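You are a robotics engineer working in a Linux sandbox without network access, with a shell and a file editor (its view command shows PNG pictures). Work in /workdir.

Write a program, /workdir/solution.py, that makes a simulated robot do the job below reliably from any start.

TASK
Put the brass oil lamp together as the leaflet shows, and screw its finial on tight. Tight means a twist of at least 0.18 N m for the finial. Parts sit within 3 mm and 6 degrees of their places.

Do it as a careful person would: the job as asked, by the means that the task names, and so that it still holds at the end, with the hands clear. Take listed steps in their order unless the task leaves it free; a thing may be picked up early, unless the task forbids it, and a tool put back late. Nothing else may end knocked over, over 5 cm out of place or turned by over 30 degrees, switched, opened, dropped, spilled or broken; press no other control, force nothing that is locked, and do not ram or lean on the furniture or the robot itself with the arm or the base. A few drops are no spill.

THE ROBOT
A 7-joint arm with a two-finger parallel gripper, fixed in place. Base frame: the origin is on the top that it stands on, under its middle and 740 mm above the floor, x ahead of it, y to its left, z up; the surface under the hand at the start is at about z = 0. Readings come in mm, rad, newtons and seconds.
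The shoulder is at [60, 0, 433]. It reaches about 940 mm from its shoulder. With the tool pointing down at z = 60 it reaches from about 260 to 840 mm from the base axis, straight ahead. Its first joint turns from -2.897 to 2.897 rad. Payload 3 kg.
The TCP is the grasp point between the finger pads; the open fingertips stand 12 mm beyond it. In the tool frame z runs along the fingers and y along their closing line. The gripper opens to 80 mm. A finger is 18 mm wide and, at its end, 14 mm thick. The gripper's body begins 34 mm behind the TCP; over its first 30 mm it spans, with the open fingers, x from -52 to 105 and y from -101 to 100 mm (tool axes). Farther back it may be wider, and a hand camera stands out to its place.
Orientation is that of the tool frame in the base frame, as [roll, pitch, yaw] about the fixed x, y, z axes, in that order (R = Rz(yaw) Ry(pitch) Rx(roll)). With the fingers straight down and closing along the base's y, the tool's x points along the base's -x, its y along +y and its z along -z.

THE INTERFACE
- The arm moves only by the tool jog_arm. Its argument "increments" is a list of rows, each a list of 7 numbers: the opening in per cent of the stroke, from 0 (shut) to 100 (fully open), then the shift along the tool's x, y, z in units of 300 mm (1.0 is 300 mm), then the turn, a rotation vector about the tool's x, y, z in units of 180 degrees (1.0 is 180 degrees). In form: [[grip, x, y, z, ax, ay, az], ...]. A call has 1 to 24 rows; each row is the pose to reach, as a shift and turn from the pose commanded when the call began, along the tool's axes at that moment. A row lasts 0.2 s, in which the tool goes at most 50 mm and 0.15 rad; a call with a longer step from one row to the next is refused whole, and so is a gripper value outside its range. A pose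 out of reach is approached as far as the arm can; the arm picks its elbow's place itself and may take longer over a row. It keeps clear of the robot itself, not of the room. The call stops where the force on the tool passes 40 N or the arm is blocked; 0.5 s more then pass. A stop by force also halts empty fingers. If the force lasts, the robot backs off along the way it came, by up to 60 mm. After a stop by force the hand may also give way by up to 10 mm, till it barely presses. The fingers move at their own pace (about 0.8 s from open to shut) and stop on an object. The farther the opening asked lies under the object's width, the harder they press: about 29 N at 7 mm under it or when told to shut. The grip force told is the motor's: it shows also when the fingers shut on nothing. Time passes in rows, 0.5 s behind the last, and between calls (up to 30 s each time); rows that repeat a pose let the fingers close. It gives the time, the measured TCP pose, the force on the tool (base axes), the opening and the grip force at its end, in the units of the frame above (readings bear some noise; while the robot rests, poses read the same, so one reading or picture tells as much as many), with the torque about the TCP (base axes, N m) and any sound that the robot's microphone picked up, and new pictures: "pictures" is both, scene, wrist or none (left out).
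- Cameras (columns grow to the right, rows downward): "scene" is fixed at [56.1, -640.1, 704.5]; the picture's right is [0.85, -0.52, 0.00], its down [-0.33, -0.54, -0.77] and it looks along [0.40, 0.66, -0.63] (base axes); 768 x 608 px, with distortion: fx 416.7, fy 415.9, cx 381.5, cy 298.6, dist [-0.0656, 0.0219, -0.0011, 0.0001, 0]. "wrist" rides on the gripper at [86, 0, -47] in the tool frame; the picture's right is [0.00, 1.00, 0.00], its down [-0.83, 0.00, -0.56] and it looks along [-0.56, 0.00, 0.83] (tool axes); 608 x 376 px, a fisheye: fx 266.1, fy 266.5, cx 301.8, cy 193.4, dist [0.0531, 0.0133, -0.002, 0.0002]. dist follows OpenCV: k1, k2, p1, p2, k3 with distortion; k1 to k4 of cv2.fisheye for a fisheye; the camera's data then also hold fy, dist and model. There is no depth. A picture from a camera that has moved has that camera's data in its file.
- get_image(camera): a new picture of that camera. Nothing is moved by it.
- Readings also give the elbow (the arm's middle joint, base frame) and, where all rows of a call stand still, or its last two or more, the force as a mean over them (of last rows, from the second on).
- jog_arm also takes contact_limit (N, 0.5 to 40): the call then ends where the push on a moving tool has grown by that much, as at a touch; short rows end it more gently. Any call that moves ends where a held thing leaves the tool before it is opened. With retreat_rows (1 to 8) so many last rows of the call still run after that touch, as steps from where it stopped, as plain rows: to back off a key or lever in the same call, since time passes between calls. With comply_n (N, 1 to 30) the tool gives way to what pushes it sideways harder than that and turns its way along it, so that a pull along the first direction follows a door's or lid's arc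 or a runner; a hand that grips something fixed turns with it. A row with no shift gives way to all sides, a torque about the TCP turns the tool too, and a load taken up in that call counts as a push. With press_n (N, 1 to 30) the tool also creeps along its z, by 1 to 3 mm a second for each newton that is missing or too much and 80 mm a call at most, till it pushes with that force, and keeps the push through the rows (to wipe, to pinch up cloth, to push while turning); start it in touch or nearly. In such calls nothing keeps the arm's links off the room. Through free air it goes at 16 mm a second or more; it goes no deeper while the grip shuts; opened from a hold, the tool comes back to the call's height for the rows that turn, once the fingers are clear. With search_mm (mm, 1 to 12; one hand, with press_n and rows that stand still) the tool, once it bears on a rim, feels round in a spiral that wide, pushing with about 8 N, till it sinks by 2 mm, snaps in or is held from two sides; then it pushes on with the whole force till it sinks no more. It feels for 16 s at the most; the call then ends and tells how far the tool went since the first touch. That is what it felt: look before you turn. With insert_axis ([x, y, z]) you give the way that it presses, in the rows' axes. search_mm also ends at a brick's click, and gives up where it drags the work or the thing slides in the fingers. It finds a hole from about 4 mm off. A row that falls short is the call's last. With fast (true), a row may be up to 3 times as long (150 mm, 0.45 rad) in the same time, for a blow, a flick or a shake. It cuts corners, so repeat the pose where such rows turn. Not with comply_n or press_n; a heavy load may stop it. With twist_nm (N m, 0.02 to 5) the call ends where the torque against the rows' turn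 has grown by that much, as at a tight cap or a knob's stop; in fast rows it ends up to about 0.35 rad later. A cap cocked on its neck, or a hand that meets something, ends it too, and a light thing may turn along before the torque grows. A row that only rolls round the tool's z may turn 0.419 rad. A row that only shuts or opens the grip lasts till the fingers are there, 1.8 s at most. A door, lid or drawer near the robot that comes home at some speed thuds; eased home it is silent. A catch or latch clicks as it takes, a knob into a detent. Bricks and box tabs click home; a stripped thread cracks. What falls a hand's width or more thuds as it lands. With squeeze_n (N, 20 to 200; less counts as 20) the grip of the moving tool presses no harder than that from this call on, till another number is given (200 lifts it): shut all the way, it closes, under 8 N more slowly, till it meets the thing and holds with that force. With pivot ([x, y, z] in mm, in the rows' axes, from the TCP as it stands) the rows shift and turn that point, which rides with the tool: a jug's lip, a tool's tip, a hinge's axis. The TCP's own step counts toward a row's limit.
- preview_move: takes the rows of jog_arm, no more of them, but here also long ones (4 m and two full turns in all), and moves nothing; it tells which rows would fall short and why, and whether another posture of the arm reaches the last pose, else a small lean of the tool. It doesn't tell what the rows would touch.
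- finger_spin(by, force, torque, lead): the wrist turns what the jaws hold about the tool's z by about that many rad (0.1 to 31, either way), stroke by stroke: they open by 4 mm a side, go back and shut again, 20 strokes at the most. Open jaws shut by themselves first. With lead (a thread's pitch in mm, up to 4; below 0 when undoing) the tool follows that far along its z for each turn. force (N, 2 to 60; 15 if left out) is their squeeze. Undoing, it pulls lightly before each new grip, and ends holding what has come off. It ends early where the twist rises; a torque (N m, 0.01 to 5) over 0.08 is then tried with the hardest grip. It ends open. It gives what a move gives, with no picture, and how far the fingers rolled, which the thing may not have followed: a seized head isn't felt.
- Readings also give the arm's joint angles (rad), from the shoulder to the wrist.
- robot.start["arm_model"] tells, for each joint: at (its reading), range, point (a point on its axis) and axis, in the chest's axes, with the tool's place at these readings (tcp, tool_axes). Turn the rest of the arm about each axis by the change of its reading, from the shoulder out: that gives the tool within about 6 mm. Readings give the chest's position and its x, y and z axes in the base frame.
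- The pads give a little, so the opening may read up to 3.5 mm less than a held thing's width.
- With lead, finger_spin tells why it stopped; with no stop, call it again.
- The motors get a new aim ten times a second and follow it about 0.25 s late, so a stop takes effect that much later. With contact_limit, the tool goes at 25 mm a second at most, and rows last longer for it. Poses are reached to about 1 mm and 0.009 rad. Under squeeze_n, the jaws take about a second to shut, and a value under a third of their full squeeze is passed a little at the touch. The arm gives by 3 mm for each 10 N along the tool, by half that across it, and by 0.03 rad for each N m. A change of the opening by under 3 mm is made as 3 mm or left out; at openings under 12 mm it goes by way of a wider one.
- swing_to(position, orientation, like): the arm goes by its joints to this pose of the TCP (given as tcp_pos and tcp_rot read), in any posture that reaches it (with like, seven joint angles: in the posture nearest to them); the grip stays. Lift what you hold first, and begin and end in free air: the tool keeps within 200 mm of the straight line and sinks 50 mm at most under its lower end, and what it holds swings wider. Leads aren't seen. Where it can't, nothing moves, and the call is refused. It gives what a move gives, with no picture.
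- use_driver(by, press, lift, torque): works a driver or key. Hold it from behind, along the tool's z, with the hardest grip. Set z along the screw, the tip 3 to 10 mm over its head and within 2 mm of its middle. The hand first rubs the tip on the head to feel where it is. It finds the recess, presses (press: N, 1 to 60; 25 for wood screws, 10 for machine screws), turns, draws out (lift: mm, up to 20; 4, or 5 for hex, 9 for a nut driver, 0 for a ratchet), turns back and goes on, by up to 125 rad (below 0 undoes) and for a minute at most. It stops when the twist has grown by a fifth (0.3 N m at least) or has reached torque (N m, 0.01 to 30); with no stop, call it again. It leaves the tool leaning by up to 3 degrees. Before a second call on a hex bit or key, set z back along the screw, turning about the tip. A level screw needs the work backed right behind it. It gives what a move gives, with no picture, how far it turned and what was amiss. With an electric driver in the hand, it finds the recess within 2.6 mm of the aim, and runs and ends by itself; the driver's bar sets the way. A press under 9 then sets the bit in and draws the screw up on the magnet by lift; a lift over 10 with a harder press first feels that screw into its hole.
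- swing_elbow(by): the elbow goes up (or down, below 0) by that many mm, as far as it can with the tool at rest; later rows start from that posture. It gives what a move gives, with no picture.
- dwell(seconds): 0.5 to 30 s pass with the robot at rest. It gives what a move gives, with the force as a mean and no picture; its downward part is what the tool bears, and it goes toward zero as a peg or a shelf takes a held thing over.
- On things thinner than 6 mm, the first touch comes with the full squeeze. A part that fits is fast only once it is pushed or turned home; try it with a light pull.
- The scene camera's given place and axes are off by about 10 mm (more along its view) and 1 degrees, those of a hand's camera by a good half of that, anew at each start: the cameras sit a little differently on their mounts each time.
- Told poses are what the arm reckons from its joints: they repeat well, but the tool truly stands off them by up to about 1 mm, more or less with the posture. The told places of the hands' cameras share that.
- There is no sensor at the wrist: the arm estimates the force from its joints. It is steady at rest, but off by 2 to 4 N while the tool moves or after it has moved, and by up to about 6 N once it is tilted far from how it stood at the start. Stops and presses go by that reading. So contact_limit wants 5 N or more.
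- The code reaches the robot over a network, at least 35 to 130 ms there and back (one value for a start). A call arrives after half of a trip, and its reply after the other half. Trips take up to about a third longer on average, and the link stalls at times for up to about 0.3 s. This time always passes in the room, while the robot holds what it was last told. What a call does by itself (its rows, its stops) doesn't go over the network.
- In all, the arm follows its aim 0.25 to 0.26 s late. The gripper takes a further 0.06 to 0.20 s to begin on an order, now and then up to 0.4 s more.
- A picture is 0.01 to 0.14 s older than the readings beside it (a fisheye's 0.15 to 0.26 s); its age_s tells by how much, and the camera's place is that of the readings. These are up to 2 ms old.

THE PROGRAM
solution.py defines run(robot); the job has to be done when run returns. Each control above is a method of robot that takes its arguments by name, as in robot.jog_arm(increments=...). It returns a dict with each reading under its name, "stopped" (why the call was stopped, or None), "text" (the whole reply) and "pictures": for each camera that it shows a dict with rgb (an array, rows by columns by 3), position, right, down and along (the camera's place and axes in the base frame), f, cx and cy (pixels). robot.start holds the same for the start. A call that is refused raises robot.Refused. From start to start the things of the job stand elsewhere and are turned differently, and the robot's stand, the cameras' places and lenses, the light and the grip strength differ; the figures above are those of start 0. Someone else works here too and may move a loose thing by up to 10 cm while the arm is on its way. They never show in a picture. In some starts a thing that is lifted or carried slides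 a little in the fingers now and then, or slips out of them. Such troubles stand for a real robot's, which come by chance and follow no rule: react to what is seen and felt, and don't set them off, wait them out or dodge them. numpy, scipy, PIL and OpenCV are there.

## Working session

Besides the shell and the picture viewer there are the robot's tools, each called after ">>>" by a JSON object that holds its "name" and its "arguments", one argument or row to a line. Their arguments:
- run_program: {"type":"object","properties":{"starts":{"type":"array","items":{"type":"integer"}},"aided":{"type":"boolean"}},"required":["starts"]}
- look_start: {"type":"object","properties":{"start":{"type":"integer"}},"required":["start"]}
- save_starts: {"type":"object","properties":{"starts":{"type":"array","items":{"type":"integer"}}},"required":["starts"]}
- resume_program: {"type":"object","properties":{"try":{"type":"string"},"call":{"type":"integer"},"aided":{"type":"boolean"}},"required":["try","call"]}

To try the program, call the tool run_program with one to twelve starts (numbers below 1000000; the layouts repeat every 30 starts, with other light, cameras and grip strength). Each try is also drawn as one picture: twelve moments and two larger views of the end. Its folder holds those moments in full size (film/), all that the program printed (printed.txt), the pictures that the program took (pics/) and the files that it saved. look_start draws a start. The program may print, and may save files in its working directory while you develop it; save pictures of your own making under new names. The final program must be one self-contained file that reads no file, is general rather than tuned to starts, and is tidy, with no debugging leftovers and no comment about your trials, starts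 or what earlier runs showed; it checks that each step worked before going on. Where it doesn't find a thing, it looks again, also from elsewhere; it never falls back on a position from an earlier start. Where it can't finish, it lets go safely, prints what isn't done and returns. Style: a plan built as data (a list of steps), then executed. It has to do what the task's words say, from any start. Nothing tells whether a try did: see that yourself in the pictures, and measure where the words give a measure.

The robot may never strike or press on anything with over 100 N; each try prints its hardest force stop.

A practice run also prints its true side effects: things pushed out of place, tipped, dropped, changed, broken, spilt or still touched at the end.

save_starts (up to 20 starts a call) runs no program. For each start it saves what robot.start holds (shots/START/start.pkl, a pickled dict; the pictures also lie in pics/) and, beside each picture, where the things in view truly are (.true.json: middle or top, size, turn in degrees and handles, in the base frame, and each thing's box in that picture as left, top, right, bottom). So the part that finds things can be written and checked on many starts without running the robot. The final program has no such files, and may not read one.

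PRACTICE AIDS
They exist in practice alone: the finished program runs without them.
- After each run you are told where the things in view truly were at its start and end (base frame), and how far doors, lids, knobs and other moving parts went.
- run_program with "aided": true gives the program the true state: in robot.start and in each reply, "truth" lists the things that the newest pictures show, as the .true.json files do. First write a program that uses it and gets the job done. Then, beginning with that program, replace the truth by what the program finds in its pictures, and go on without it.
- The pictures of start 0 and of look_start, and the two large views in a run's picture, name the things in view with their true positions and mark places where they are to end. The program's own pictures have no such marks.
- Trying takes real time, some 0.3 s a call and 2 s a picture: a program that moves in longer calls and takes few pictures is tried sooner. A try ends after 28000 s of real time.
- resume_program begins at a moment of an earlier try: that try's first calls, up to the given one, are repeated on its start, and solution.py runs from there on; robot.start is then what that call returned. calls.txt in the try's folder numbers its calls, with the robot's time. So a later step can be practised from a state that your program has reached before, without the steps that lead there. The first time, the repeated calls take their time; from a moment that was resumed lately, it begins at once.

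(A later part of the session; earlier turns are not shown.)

View /workdir/tmp/m.png

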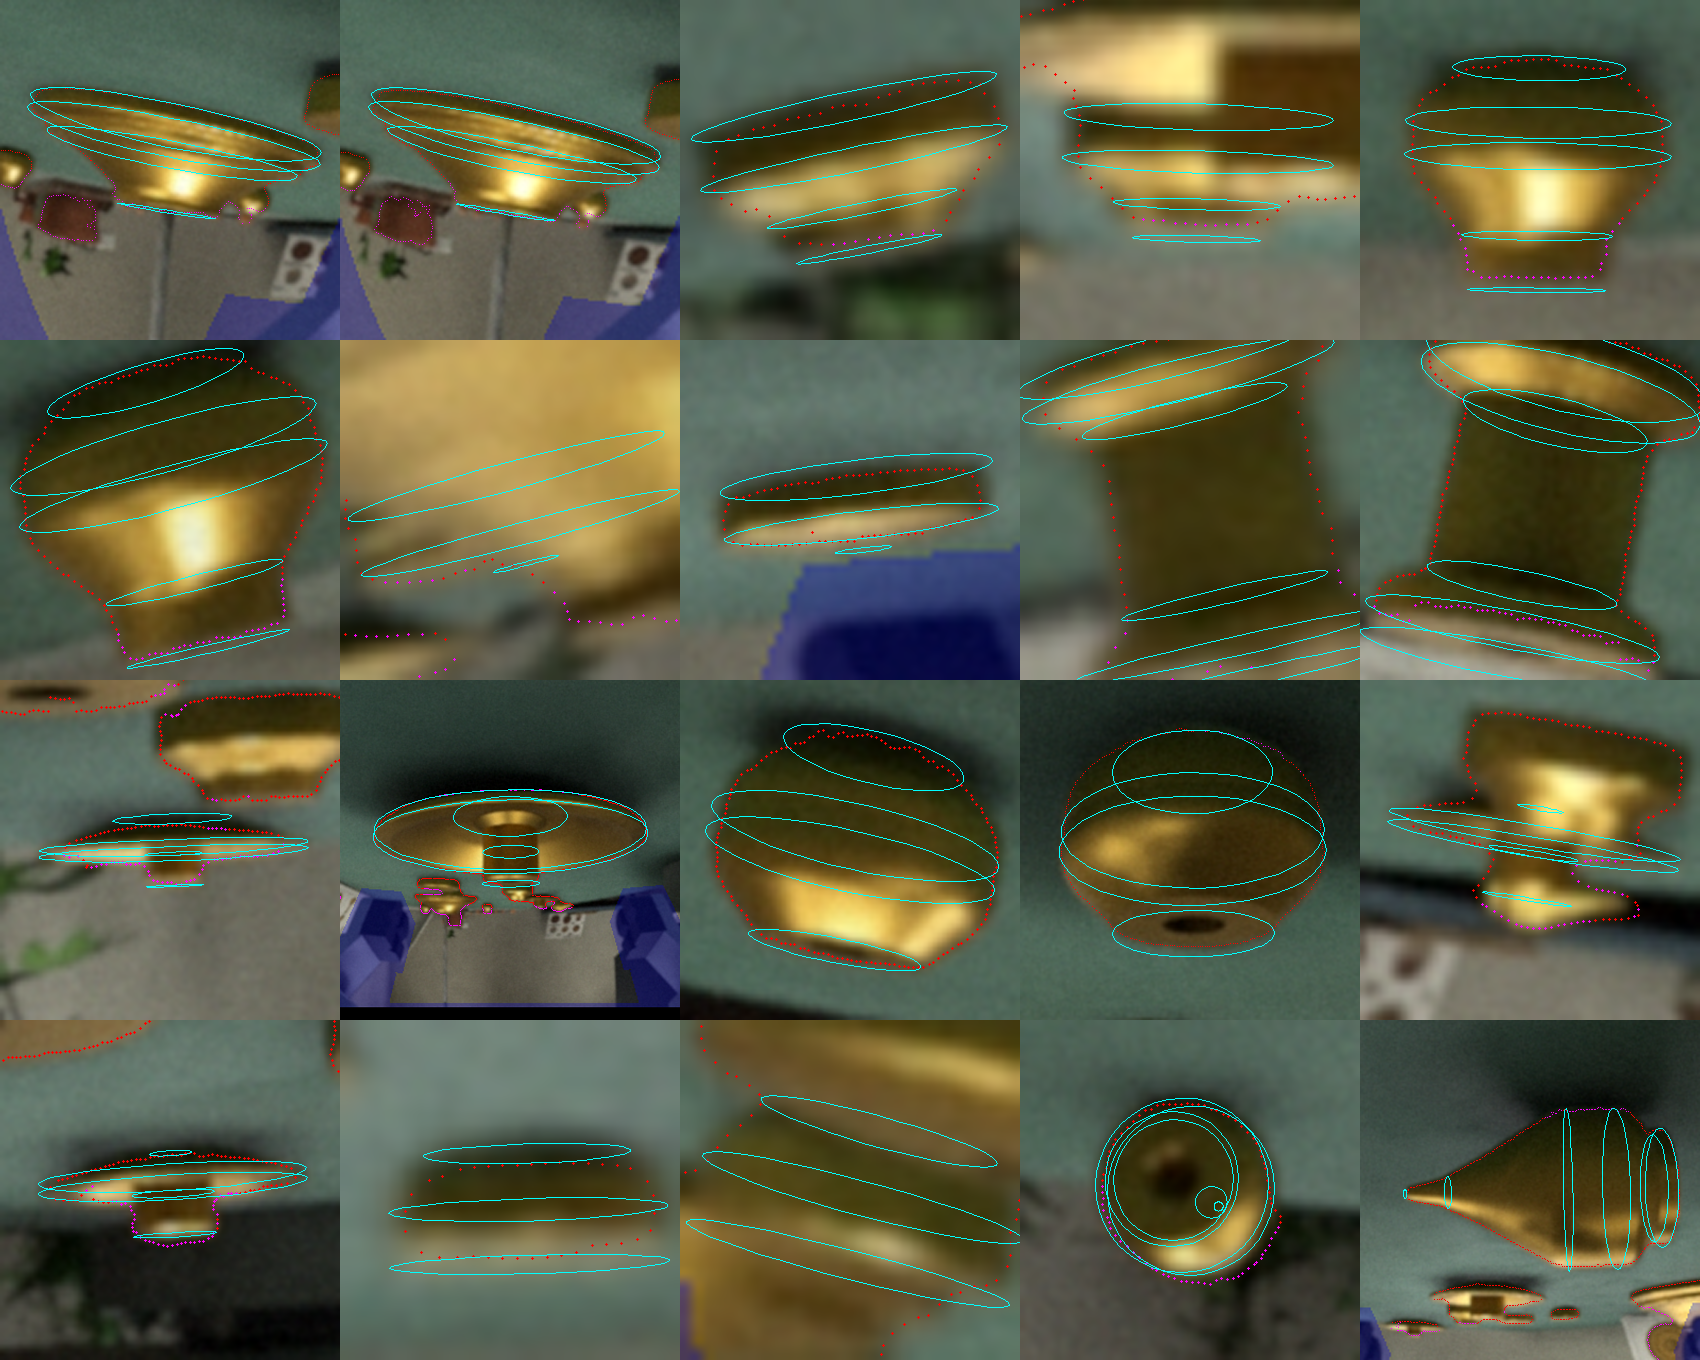

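```bash
cd /workdir && ls && cat src/a_head.py src/b_body.py src/c_parts.py
```

```text
all_truth.txt
body.py
cam.py
core.py
dev_job.py
dev_t1.py
dev_truth.py
exp_base.py
job.py
kin0.py
mk.sh
mont.py
pics
runs
shots
solution.py
src
start0
tmp
vt.py
from functools import cached_property
from typing import NamedTuple

import cv2
import numpy as np
from scipy import ndimage
from scipy.optimize import least_squares
from scipy.spatial.transform import Rotation


# ---------------------------------------------------------------- geometry

UP = np.array([0.0, 0.0, 1.0])


def unit(v):
    return v / np.linalg.norm(v, axis=-1, keepdims=True)


def heading(angle):
    return np.array([np.cos(angle), np.sin(angle), 0.0])


def square_to(axis):
    """Two unit vectors square to an axis and to each other."""
    u = unit(np.cross(axis, [0.6, 0.48, 0.64] if abs(axis @ [0.6, 0.48, 0.64]) < 0.9 else UP))
    return u, np.cross(axis, u)


def spin(vector):
    return Rotation.from_rotvec(vector).as_matrix()


def rotvec(matrix):
    return Rotation.from_matrix(matrix).as_rotvec()


def wrap(angle):
    return (angle + np.pi) % (2 * np.pi) - np.pi


def hand_down(azimuth, tilt=0.0):
    """Tool axes with the camera toward azimuth; a tilt over 0 raises the camera."""
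    x = heading(azimuth)
    return np.column_stack([x, np.cross(-UP, x), -UP]) @ spin([0, tilt, 0])


class Pose(NamedTuple):
    p: np.ndarray
    R: np.ndarray

    def shifted(self, shift):
        return Pose(self.p + shift, self.R)

    def at_height(self, z):
        return Pose(np.array([self.p[0], self.p[1], z]), self.R)

    def between(self, other, step, turn_step):
        """Evenly spaced poses after this one, up to the other."""
        shift, turn = other.p - self.p, rotvec(self.R.T @ other.R)
        n = max(1, int(np.ceil(max(np.linalg.norm(shift) / step, np.linalg.norm(turn) / turn_step))))
        return [Pose(self.p + shift * k / n, self.R @ spin(turn * k / n)) for k in range(1, n + 1)]


# ---------------------------------------------------------------- the arm's model

SHOULDER = np.array([60.0, 0.0, 433.0])
LINKS = [(0, 0, 0), (0, 0, -1), (0, 316, 1), (82.5, 0, 1), (-82.5, 384, -1), (0, 0, 1), (88, 0, 1)]
JOINT_SIGN = np.array([1, 1, 1, -1, 1, -1, 1])
JOINT_ZERO = np.array([0, 0, 0, 0, 0, np.pi, np.pi])
JOINT_LOW = np.array([-2.86, -1.72, -2.86, 0.52, -2.86, -0.57, -3.64])
JOINT_HIGH = np.array([2.86, 1.72, 2.86, 3.03, 2.86, 3.12, 2.07])
TOOL_LENGTH = 207.1


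def link_frames(q):
    """The frames of the seven links and of the tool, as 4 x 4 matrices."""
    frame = np.eye(4)
    frame[:3, 3] = SHOULDER
    frames = []
    for (a, d, quarter), angle in zip(LINKS, JOINT_SIGN * q + JOINT_ZERO):
        c, s, flat = np.cos(angle), np.sin(angle), 1 - abs(quarter)
        frame = frame @ np.array([[c, -s, 0, a],
                                  [s * flat, c * flat, -quarter, -d * quarter],
                                  [s * quarter, c * quarter, flat, d * flat],
                                  [0, 0, 0, 1]])
        frames.append(frame)
    tool = frame.copy()
    tool[:3, 3] += TOOL_LENGTH * frame[:3, 2]
    return np.array(frames + [tool])


def tool_pose(q):
    frame = link_frames(q)[7]
    return Pose(frame[:3, 3], frame[:3, :3])


def solve_joints(pose, q):
    """Joint angles near q for a pose, kept off their limits; None if there are none."""
    q = np.array(q, float)
    for k in range(24):
        frames = link_frames(q)
        p, R = frames[7, :3, 3], frames[7, :3, :3]
        error = np.r_[(pose.p - p) / 300, rotvec(pose.R @ R.T)]
        axes = frames[:7, :3, 2] * JOINT_SIGN[:, None]
        jacobian = np.hstack([np.cross(axes, p - frames[:7, :3, 3]) / 300, axes]).T
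        left, gains, right = np.linalg.svd(jacobian)
        push = np.maximum(JOINT_LOW + 0.2 - q, 0) - np.maximum(q - JOINT_HIGH + 0.2, 0)
        idle = right[6]
        slide = np.clip(idle @ push / (idle ** 2 @ (push != 0) + 0.05), -0.25, 0.25) if k < 16 else 0.0
        if np.abs(error).max() < 2e-3 and abs(slide) < 0.02:
            return q if np.all((q > JOINT_LOW + 0.06) & (q < JOINT_HIGH - 0.06)) else None
        step = right[:6].T @ (left.T @ error * gains / (gains ** 2 + 1e-4))
        q += step * min(1.0, 0.4 / max(np.abs(step).max(), 1e-9)) + slide * idle
    return None


def posture(pose):
    """Joint angles for a pose with the elbow up; None if there are none."""
    wrist = pose.p - TOOL_LENGTH * pose.R[:, 2] - SHOULDER
    bearing = np.clip(np.arctan2(wrist[1], wrist[0]), -2.6, 2.6)
    azimuth = np.arctan2(pose.R[1, 1], pose.R[0, 1]) + np.pi / 2
    roll = wrap(bearing + np.pi - azimuth + 0.79) - 0.79
    return solve_joints(pose, [bearing, 0.7, 0.0, 2.2, 0.0, 0.2, roll])


def strain(q):
    """How close a posture comes to the joints' limits; 0 is well inside them."""
    return np.sum(np.maximum(0.65 - np.minimum(q - JOINT_LOW, JOINT_HIGH - q), 0) ** 2)


def box_points(x, y, z, spacing=14.0):
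    """Points on the faces of a box, as spheres without a radius."""
    lines = [np.linspace(a, b, int(np.ceil((b - a) / spacing)) + 1) for a, b in (x, y, z)]
    grid = np.stack(np.meshgrid(*lines), -1).reshape(-1, 3)
    outer = np.any((grid == grid.min(0)) | (grid == grid.max(0)), axis=1)
    return np.c_[grid[outer], np.zeros(outer.sum())]


HAND = np.vstack([
    box_points((-21, 21), (-102, 102), (-76, -35)),
    box_points((-32, 32), (-104, 104), (-110, -76)),
    box_points((-53, -31), (-17, 17), (-84, -45)),
    box_points((-32, 32), (-90, -40), (-138, -108)),
    [(93, y, -67, 18) for y in (-6, 6)],
    [(x, 0, -105 + 0.38 * x, 9) for x in (35, 48, 61, 74)],
    [(0, 0, z, 47) for z in (-140, -170, -200, -230)],
])
ARM_SPHERES = {
    2: [(0, 0, -100, 62), (60, 50, 0, 65)],
    3: [(0, 0, 50, 62), (-82, 95, 0, 62)],
    4: [(0, 0, 0, 56), (0, 45, 0, 56), (0, 80, 0, 54), (0, 75, -60, 45), (0, 60, -120, 48),
        (0, 25, -175, 56), (0, 0, -230, 60)],
    5: [(45, 0, 0, 52)],
}


def finger_points(gap):
    finger = np.vstack([box_points((-9, 9), (gap / 2, gap / 2 + 14), (-6, 12), 7.0),
                        box_points((-10, 10), (gap / 2 + 6, gap / 2 + 26), (-35, -12), 10.0)])
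    return np.vstack([finger, finger * [1, -1, 1, 1]])


def placed(spheres, R, p):
    spheres = np.asarray(spheres, float)
    return np.c_[spheres[:, :3] @ R.T + p, spheres[:, 3]]


def arm_spheres(q):
    frames = link_frames(q)
    return np.vstack([placed(s, frames[k, :3, :3], frames[k, :3, 3]) for k, s in ARM_SPHERES.items()])


# ---------------------------------------------------------------- obstacles

class Post(NamedTuple):
    """An upright cylinder that the robot keeps a margin from."""
    xy: tuple
    radius: float
    top: float
    margin: float
    bottom: float = -50.0

    def distance(self, points):
        out = np.hypot(*(points[:, :2] - self.xy).T) - self.radius
        over = np.maximum(points[:, 2] - self.top, self.bottom - points[:, 2])
        return np.where((out > 0) & (over > 0), np.hypot(out, over), np.maximum(out, over))


class Block(NamedTuple):
    """A convex body, given by its faces, that the robot keeps a margin from."""
    normals: np.ndarray
    offsets: np.ndarray
    margin: float

    def distance(self, points):
        return (points @ self.normals.T - self.offsets).max(axis=1)


def room_left(spheres, obstacles):
    """The least distance beyond the margins; below 0 is too close."""
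    return min((o.distance(spheres[:, :3]) - spheres[:, 3]).min() - o.margin for o in obstacles)


STAND = [
    Block(np.vstack([np.eye(3), -np.eye(3)]), np.array([152, 222, 100, 200, 122, -68]), 5.0),
    Post((0, 0), 95, 70, 5.0),
    Post(SHOULDER[:2], 72, 300, 10.0, bottom=100),
    Post((0, 0), 105, 190, 10.0, bottom=100),
    Post(SHOULDER[:2], 105, 480, 10.0, bottom=300),
    Post((-165, 185), 45, 2000, 25.0),
]


# ---------------------------------------------------------------- the lamp's parts

class Part:
    """A turned part. outline: (height, radius) corners from its bottom to its top.

    width is what the fingers close on, toe how far over its bottom their tips may reach.
    """

    def __init__(self, name, outline, width=0.0, toe=1.5):
        self.name, self.width, self.toe = name, width, toe
        self.outline = np.array(outline, float)
        self.height, self.radius = self.outline.max(axis=0)


FOOT = Part("foot", [(0, 60), (6, 60), (32, 18)])
BELL = Part("bell", [(0, 20), (7, 20), (13, 11), (18, 11)], 40)
VASE = Part("vase", [(0, 11), (8, 18), (13, 18), (23, 11), (30, 11)], 36)
DISC = Part("disc", [(0, 23), (8, 23), (12, 10)], 46)
SPOOL = Part("spool", [(0, 12), (3, 12), (5, 8.5), (19, 8.5), (21, 12), (24, 12)], 24)
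LARGE_DISH = Part("large dish", [(0, 20), (11, 52), (13, 52), (13, 11), (26, 11)], 22, toe=10.5)
BALL = Part("ball", [(0, 9.5), (7, 15), (13, 15), (20, 9.5)], 30)
SMALL_DISH = Part("small dish", [(0, 18), (8, 36), (10, 36), (10, 11), (22, 11)], 22, toe=12)
CONE = Part("cone", [(0, 10), (7, 15), (12, 15)], 30)
FINIAL = Part("finial", [(0, 10), (4, 10), (7, 13.5), (19, 13.5), (38, 2), (44, 0.5)], 27, toe=6)
STACK = [BELL, VASE, DISC, SPOOL, LARGE_DISH, BALL, SMALL_DISH, CONE]
ROD_TOP = 207.0


def seat_of(part):
    """The height of a part's bottom on the finished lamp."""
    order = [FOOT] + STACK + [FINIAL]
    return sum(lower.height for lower in order[:order.index(part)])


class Body(NamedTuple):
    """A part at a place: the middle of its bottom face, and its axis."""
    part: Part
    base: np.ndarray
    axis: np.ndarray = UP

    @property
    def middle(self):
        return self.base + self.axis * self.part.height / 2

    def seen_from(self, pose):
        return Body(self.part, pose.R.T @ (self.base - pose.p), pose.R.T @ self.axis)

    def carried_by(self, pose):
        return Body(self.part, pose.R @ self.base + pose.p, pose.R @ self.axis)

    def rings(self, count):
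        """Points round each corner of the outline."""
        u, v = square_to(self.axis)
        angles = np.linspace(0, 2 * np.pi, count, endpoint=False)[:, None]
        heights, radii = self.part.outline.T[..., None, None]
        return self.base + heights * self.axis + radii * (np.cos(angles) * u + np.sin(angles) * v)

    def points(self):
        return self.rings(16).reshape(-1, 3)

    def posts(self, margin):
        """Upright cylinders that hold the body: its wide part and what stands over that."""
        points = self.points()
        spread = np.hypot(*(points - self.middle)[:, :2].T)
        shoulder = points[spread > 0.7 * spread.max(), 2].max()
        over = spread[points[:, 2] >= shoulder + 1]
        posts = [Post(self.middle[:2], spread.max(), shoulder, margin, points[:, 2].min())]
        return posts + [Post(self.middle[:2], over.max() + 3, points[:, 2].max(), margin, shoulder)] if len(over) else posts


def leaflet_blocks(x, y, facing):
    """The slanted leaflet, whose lower edge has its middle at x, y, and the wall behind it."""
    edge, back = np.array([x, y, 0.0]), -heading(facing)
    side, slope = np.cross(UP, back), unit(134 * UP - 265 * back)
    normals = np.array([slope, side, -side, UP, back, -back])
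    return [Block(normals, normals @ edge + [0, 210, 210, 265, 193, 0], 16.0),
            Block(-back[None], -back[None] @ edge - 193, 25.0)]
```

```bash
cd /workdir && cat src/d_see.py src/e_arm.py
```

```text
# ---------------------------------------------------------------- reading pictures

TABLE_COLOUR = np.array([0.78, 1.0, 0.87])


def sample(image, pixels):
    """Values of a one-channel image between its pixels."""
    return ndimage.map_coordinates(image, [pixels[..., 1], pixels[..., 0]], order=1, mode="nearest")


def is_green(rgb):
    r, g, b = np.moveaxis(rgb, -1, 0)
    return (r < 0.92 * g) & (r > 0.6 * g) & (b > 0.72 * g) & (b < 1.05 * g) & (g > 12)


class Blob(NamedTuple):
    """A brass patch: points on its outline, and which of them border on the table."""
    edge: np.ndarray
    on_table: np.ndarray


class View:
    """A picture, sorted by colour, and the camera that took it."""

    def __init__(self, picture, tool=None, opening=0.0):
        self.tool, self.opening = tool, opening
        self.camera = Pose(np.array(picture["position"], float),
                           np.column_stack([picture[axis] for axis in ("right", "down", "along")]))
        self.focus = np.array([picture["f"], picture["fy"]])
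        self.centre = np.array([picture["cx"], picture["cy"]])
        self.fisheye, self.dist = picture["model"] == "fisheye", picture["dist"]

        rgb = cv2.GaussianBlur(picture["rgb"].astype(np.float32), (0, 0), 0.7)
        smooth = cv2.GaussianBlur(rgb, (0, 0), 1.0)
        green = is_green(smooth)
        if green.mean() > 0.03:
            table = np.median(smooth[green], axis=0)
            gain = (TABLE_COLOUR * table[1] / table).astype(np.float32)
            rgb, smooth = rgb * gain, smooth * gain
        r, g, b = np.moveaxis(rgb, -1, 0)
        self.size = np.array(r.shape[::-1])
        self.green = is_green(smooth)
        self.yellow = r - 0.9 * b
        self.purity = self.yellow / (r + g + b + 12)
        self.brass = ((self.purity > 0.16) | (self.yellow > 60)) & (g > 0.4 * r) & (r > 0.72 * g) & (b < 0.68 * g + 0.2 * (g - 150).clip(0))
        self.grey = smooth.min(axis=2)
        self.light = r + g

    def mount_at(self, mount):
        self.camera = Pose(self.tool.p + self.tool.R @ mount.p, self.tool.R @ mount.R)

    def project(self, points):
        x, y, z = np.moveaxis((points - self.camera.p) @ self.camera.R, -1, 0)
        k = self.dist
        if self.fisheye:
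            radius = np.hypot(x, y) + 1e-9
            angle = np.minimum(np.arctan2(radius, z), 1.8)
            scale = angle * np.polyval([*k[3::-1], 1], angle ** 2) / radius
        else:
            depth = np.maximum(z, 0.5 * np.hypot(x, y)) + 1e-9
            scale = np.polyval([k[1], k[0], 1], (x * x + y * y) / depth ** 2) / depth
        return np.stack([x * scale, y * scale], axis=-1) * self.focus + self.centre

    def on_level(self, pixels, height):
        """Where the rays through these pixels meet a level plane."""
        flat = (pixels - self.centre) / self.focus
        bent = np.linalg.norm(flat, axis=-1, keepdims=True) + 1e-9
        plain = bent
        for _ in range(6):
            plain = bent / np.polyval([*(self.dist[3::-1] if self.fisheye else self.dist[1::-1]), 1], plain ** 2)
        angle = plain if self.fisheye else np.arctan(plain)
        rays = np.concatenate([flat / bent * np.sin(angle), np.cos(angle)], axis=-1) @ self.camera.R.T
        return self.camera.p + rays * (self.camera.p[2] - height) / np.maximum(-rays[..., 2:], 1e-3)

    def mm_per_pixel(self, point):
        return np.linalg.norm(point - self.camera.p) / self.focus[0]

    @cached_property
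    def unhidden(self):
        """The pixels that show the room, not the hand or the lens's rim."""
        mask = np.zeros(self.size[::-1], np.uint8)
        cv2.rectangle(mask, (4, 4), tuple(int(v) for v in self.size - 5), 1, -1)
        if self.tool is not None:
            rows, columns = np.indices(mask.shape)
            mask[np.hypot(columns - self.centre[0], rows - self.centre[1]) > 300] = 0
            half = self.opening / 2
            boxes = [box_points((-21, 21), (y, y + 26), (-40, -35)) for y in range(-104, 104, 26)]
            for side in ([1, 1, 1, 1], [1, -1, 1, 1]):
                boxes += [box_points((-10, 10), (half - 1, half + 15), (-8, 13.5)) * side,
                          box_points((-11, 11), (half + 2, half + 28), (-35, -8)) * side]
            for box in boxes:
                pixels = self.project(placed(box, self.tool.R, self.tool.p)[:, :3])
                cv2.fillConvexPoly(mask, cv2.convexHull(pixels.round().astype(np.int32)), 0)
        return mask > 0

    def lookup(self, image, pixels):
        """An image's values at the nearest pixels; 0 outside it."""
        column, row = np.moveaxis(np.clip(pixels.round().astype(int), 0, self.size - 1), -1, 0)
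        return image[row, column] * np.all((pixels >= 0) & (pixels < self.size), axis=-1)

    def shows(self, points):
        return self.lookup(self.unhidden, self.project(points))

    @cached_property
    def blobs(self):
        mask = cv2.morphologyEx(self.brass.astype(np.uint8), cv2.MORPH_OPEN, np.ones((2, 2), np.uint8), anchor=(0, 0))
        mask = (self.brass & (cv2.dilate(mask, np.ones((3, 3), np.uint8)) > 0)).astype(np.uint8)
        blobs = []
        for contour in cv2.findContours(mask, cv2.RETR_EXTERNAL, cv2.CHAIN_APPROX_NONE)[0]:
            if cv2.contourArea(contour) >= 25:
                edge, outward = self.sharpen(contour[:, 0].astype(float))
                seen = self.lookup(self.unhidden, edge)
                on_table = self.lookup(self.green, edge + 3.5 * outward) | self.lookup(self.green, edge + 6 * outward)
                if seen.sum() >= 12:
                    blobs.append(Blob(edge[seen], on_table[seen]))
        return blobs

    def sharpen(self, contour):
        """Moves a brass patch's border pixels to where half of each is brass; also gives the way out."""
        tangent = ndimage.gaussian_filter1d(contour, 2.0, axis=0, order=1, mode="wrap")
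        outward = unit(np.c_[-tangent[:, 1], tangent[:, 0]] + 1e-9)
        steps = np.linspace(-2.4, 2.4, 25)
        for image in (self.purity, self.yellow):
            values = sample(image, contour[:, None] + steps[:, None] * outward[:, None])
            inner, outer = values[:, 1:5].mean(axis=1, keepdims=True), values[:, -3:].mean(axis=1, keepdims=True)
            share = np.clip((values - outer) / np.maximum(inner - outer, 1e-3), 0, 1)
            share[:, :3] = 1
            contour = contour + (0.2 * share.sum(axis=1, keepdims=True) - 2.5) * outward
        return contour, outward

    def dark_spot(self, centre, axis, radius, reach, image):
        """The pixel at the middle of a small round face that is darker than its surround, or None.

        It is looked for up to reach (mm) from centre, in the plane square to the axis.
        """
        step = 0.25
        count = int((reach + 2 * radius) / step)
        line = np.arange(-count, count + 1) * step
        u, v = square_to(axis)
        plane = centre + line[None, :, None] * u + line[:, None, None] * v
        flat = sample(image, self.project(plane)).astype(np.float32)
        spread = np.hypot(*(np.indices([2 * int(1.7 * radius / step) + 1] * 2) - int(1.7 * radius / step))) * step / radius
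        inside = cv2.filter2D(flat, -1, (spread < 0.7) / np.sum(spread < 0.7))
        ring = (spread > 1.2) & (spread < 1.7)
        around = cv2.filter2D(np.sqrt(flat.clip(1)), -1, ring / ring.sum()) ** 2
        contrast = np.where(np.hypot(*np.meshgrid(line, line)) <= reach, (around - inside) / (around + 8), -1)
        row, column = np.unravel_index(np.argmax(contrast), contrast.shape)
        if contrast[row, column] < 0.4:
            return None
        spot = np.array([line[column], line[row]])
        angles = np.linspace(0, 2 * np.pi, 32, endpoint=False)
        ways, spans = np.c_[np.cos(angles), np.sin(angles)], np.linspace(0.3, 1.7, 29) * radius
        for _ in range(3):
            values = sample(flat, (spot + spans[:, None] * ways[:, None]) / step + count)
            low, high = inside[row, column], values[:, -6:].mean(axis=1, keepdims=True)
            dark = 1 - np.clip((values - low) / np.maximum(high - low, 1e-3), 0, 1)
            rim = spans[0] + (dark.sum(axis=1) - 0.5) * (spans[1] - spans[0])
            weight = 1 / (1 + ((rim - np.median(rim)) / 0.5) ** 2)
            spot += np.linalg.lstsq(np.c_[ways, np.ones(32)] * weight[:, None], rim * weight, rcond=None)[0][:2]
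        return self.project(centre + spot[0] * u + spot[1] * v)


def outline_distance(view, body, pixels):
    """How far (in pixels) each pixel lies outside the body's outline in a view; below 0 is inside."""
    rings = view.project(body.rings(40))
    distance = np.full(len(pixels), np.inf)
    for pair in zip(rings, rings[1:]):
        points = np.vstack(pair)
        hull = points[cv2.convexHull(points.astype(np.float32), returnPoints=False)[:, 0]]
        sides = np.roll(hull, -1, axis=0) - hull
        normals = unit(np.c_[sides[:, 1], -sides[:, 0]] + 1e-12)
        distance = np.minimum(distance, (pixels @ normals.T - np.sum(normals * hull, axis=1)).max(axis=1))
    return distance


def settle(misfit, count, scale, rounds=8):
    """The few numbers that bring misfit(numbers) to 0, with little heed for outliers."""
    numbers = np.zeros(count)
    for k in range(rounds):
        errors = misfit(numbers)
        slopes = np.column_stack([(misfit(numbers + 0.05 * e) - errors) / 0.05 for e in np.eye(count)])
        weights = 1 / (1 + (errors / (scale * max(1.0, 8 * 0.5 ** k))) ** 2)
        weighted = slopes.T * weights
        step = -np.linalg.solve(weighted @ slopes + 0.05 * np.eye(count), weighted @ errors)
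        numbers += np.clip(step, -8, 8)
        if k >= 3 and np.abs(step).max() < 0.03:
            break
    return numbers


# ---------------------------------------------------------------- moving the arm

class Failure(Exception):
    """A step that did not work, with the reason."""


class GiveUp(Exception):
    """A state from which the job cannot go on."""


class Arm:
    """The robot, moved by poses in the base frame."""

    def __init__(self, robot):
        self.robot, self.reply = robot, robot.start
        self.opening = 80.0
        self.calls_left = 1500

    @property
    def pose(self):
        return Pose(np.array(self.reply["tcp_pos"], float),
                    Rotation.from_euler("xyz", self.reply["tcp_rot"]).as_matrix())

    @property
    def joints(self):
        return np.array(self.reply["joint angles"], float)

    @property
    def gap(self):
        return self.reply["finger_gap"]

    def call(self, control, **arguments):
        self.calls_left -= 1
        if self.calls_left == 0:
            raise GiveUp("it takes too many moves")
        try:
            self.reply = getattr(self.robot, control)(**arguments)
        except self.robot.Refused as refusal:
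            raise Failure(f"{control} was refused: {refusal}") from refusal
        return self.reply

    def rows(self, poses):
        here = self.pose
        return [[float(v) for v in (self.opening / 0.8, *(here.R.T @ (to.p - here.p) / 300),
                                    *(rotvec(here.R.T @ to.R) / np.pi))] for to in poses]

    def is_at(self, pose, within=4.0):
        here = self.pose
        return np.linalg.norm(here.p - pose.p) < within and np.linalg.norm(rotvec(here.R.T @ pose.R)) < 0.04

    def follow(self, poses, **options):
        """Runs through the poses; tells whether it got to the last."""
        for first in range(0, len(poses), 23):
            batch = poses[first:first + 23]
            self.call("jog_arm", increments=self.rows(batch + batch[-1:]), pictures="none", **options)
            if self.reply["stopped"] or not self.is_at(batch[-1]):
                return False
        return True

    def line(self, goal, step=35.0, **options):
        return self.follow(self.pose.between(goal, step, step / 300), **options)

    def reaches(self, poses):
        """Asks the robot whether it can run through these poses from where it is."""
        try:
            return "would fall short" not in self.robot.preview_move(increments=self.rows(poses))["text"]
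        except self.robot.Refused:
            return False

    def set_opening(self, opening, **options):
        self.opening = float(np.clip(opening, 0, 80))
        self.follow([self.pose], **options)

    def swing(self, q, halvings=2):
        """Goes by the joints to a posture, in shorter stages if the robot finds no way."""
        goal = tool_pose(q)
        try:
            self.call("swing_to", position=goal.p.tolist(), like=[float(v) for v in q],
                      orientation=Rotation.from_matrix(goal.R).as_euler("xyz").tolist())
        except Failure:
            if halvings == 0:
                raise
            self.swing((self.joints + q) / 2, halvings - 1)
            self.swing(q, halvings - 1)

    def picture(self):
        self.call("jog_arm", increments=self.rows([self.pose]), pictures="wrist")
        return self.reply["pictures"]["wrist"]


# ---------------------------------------------------------------- planning the moves

HIGH = 350.0
TABLE = Block(UP[None], np.zeros(1), 1.0)


def hand_spheres(opening, held=None):
    spheres = np.vstack([HAND, finger_points(opening)])
    if held is not None:
        points = held.points()
        spheres = np.vstack([spheres, np.c_[points, np.zeros(len(points))]])
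    return spheres


def clearance(pose, q, hand, obstacles):
    """The room left round the hand and the forearm in one posture."""
    return min(room_left(placed(hand, pose.R, pose.p), obstacles), room_left(arm_spheres(q)[4:], obstacles))


class Station(NamedTuple):
    """Poses to be run through in straight lines, and the posture for the first."""
    poses: list
    q: np.ndarray
    cost: float


def stations(options, hand, obstacles, near):
    """Those of the (poses, cost) options that are in reach and clear, the best first."""
    found = []
    for poses, cost in options:
        path = poses[:1] + [p for a, b in zip(poses, poses[1:]) for p in a.between(b, 30, 0.3)]
        if any(room_left(placed(hand, p.R, p.p), obstacles) < 0 for p in path[::-1]):
            continue
        joints = [posture(poses[-1])]
        for pose in poses[-2::-1]:
            joints.append(None if joints[-1] is None else solve_joints(pose, joints[-1]))
        if joints[-1] is not None and all(room_left(arm_spheres(q)[4:], obstacles) >= 0 for q in joints):
            effort = max(map(strain, joints)) + 0.02 * joints[0][4] ** 2 + 0.002 * (joints[-1][6] - near[6]) ** 2
            found.append(Station(poses, joints[-1], cost + effort))
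    return sorted(found, key=lambda station: station.cost)


def raised(q, height):
    """A posture like q with the tool at this height at least, and at an easy reach."""
    pose = tool_pose(q)
    if pose.p[2] >= height:
        return q
    wrist = (pose.p - TOOL_LENGTH * pose.R[:, 2] - SHOULDER) * [1, 1, 0]
    reach = np.linalg.norm(wrist)
    outward = np.clip(np.clip(reach, 400, 620) - reach, pose.p[2] - height, height - pose.p[2])
    return solve_joints(pose.at_height(height).shifted(unit(wrist) * outward), q)


def joint_path(postures, spacing=0.08):
    path = [postures[0]]
    for a, b in zip(postures, postures[1:]):
        count = int(np.ceil(np.max(np.abs(b - a) * [2, 2, 2, 2, 1, 1, 0.6]) / spacing))
        path += [a + (b - a) * k / count for k in range(1, count + 1)]
    return path


def route(start, goal, hand, obstacles):
    """Postures that lead from one to another: the lowest clear way, else the one with most room."""
    ends = min(0.0, *(clearance(tool_pose(q), q, hand, obstacles) for q in (start, goal)))
    best, most = None, -12.0
    for heights in [(0, 0), (130, 130), (0, 280), (280, 0), (280, 280), (HIGH, HIGH), (HIGH + 90, HIGH + 90)]:
        vias = [raised(start, heights[0]), raised(goal, heights[1])]
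        if any(q is None for q in vias):
            continue
        path = joint_path([start, *vias, goal])
        room = min(clearance(tool_pose(q), q, hand, obstacles) for q in path) - ends
        if room > most:
            best, most = path, room
        if room > -1:
            break
    if best is None:
        raise Failure("no clear way leads there")
    return best


def paced(poses, step):
    """Poses along the same way, about a step (mm) apart, easing in and out."""
    lengths = np.cumsum([0] + [max(np.linalg.norm(b.p - a.p), 300 * np.linalg.norm(rotvec(a.R.T @ b.R)))
                               for a, b in zip(poses, poses[1:])]) + 1e-6 * np.arange(len(poses))
    speeds = np.ones(int(np.ceil(lengths[-1] / step)) + 1)
    speeds[[0, -1]] = 0.5
    result = []
    for place in np.interp(np.cumsum(speeds) / speeds.sum() * lengths[-1], lengths, np.arange(len(poses))):
        k = min(int(place), len(poses) - 2)
        a, b, share = poses[k], poses[k + 1], place - k
        result.append(Pose(a.p + (b.p - a.p) * share, a.R @ spin(rotvec(a.R.T @ b.R) * share)))
    return result
```

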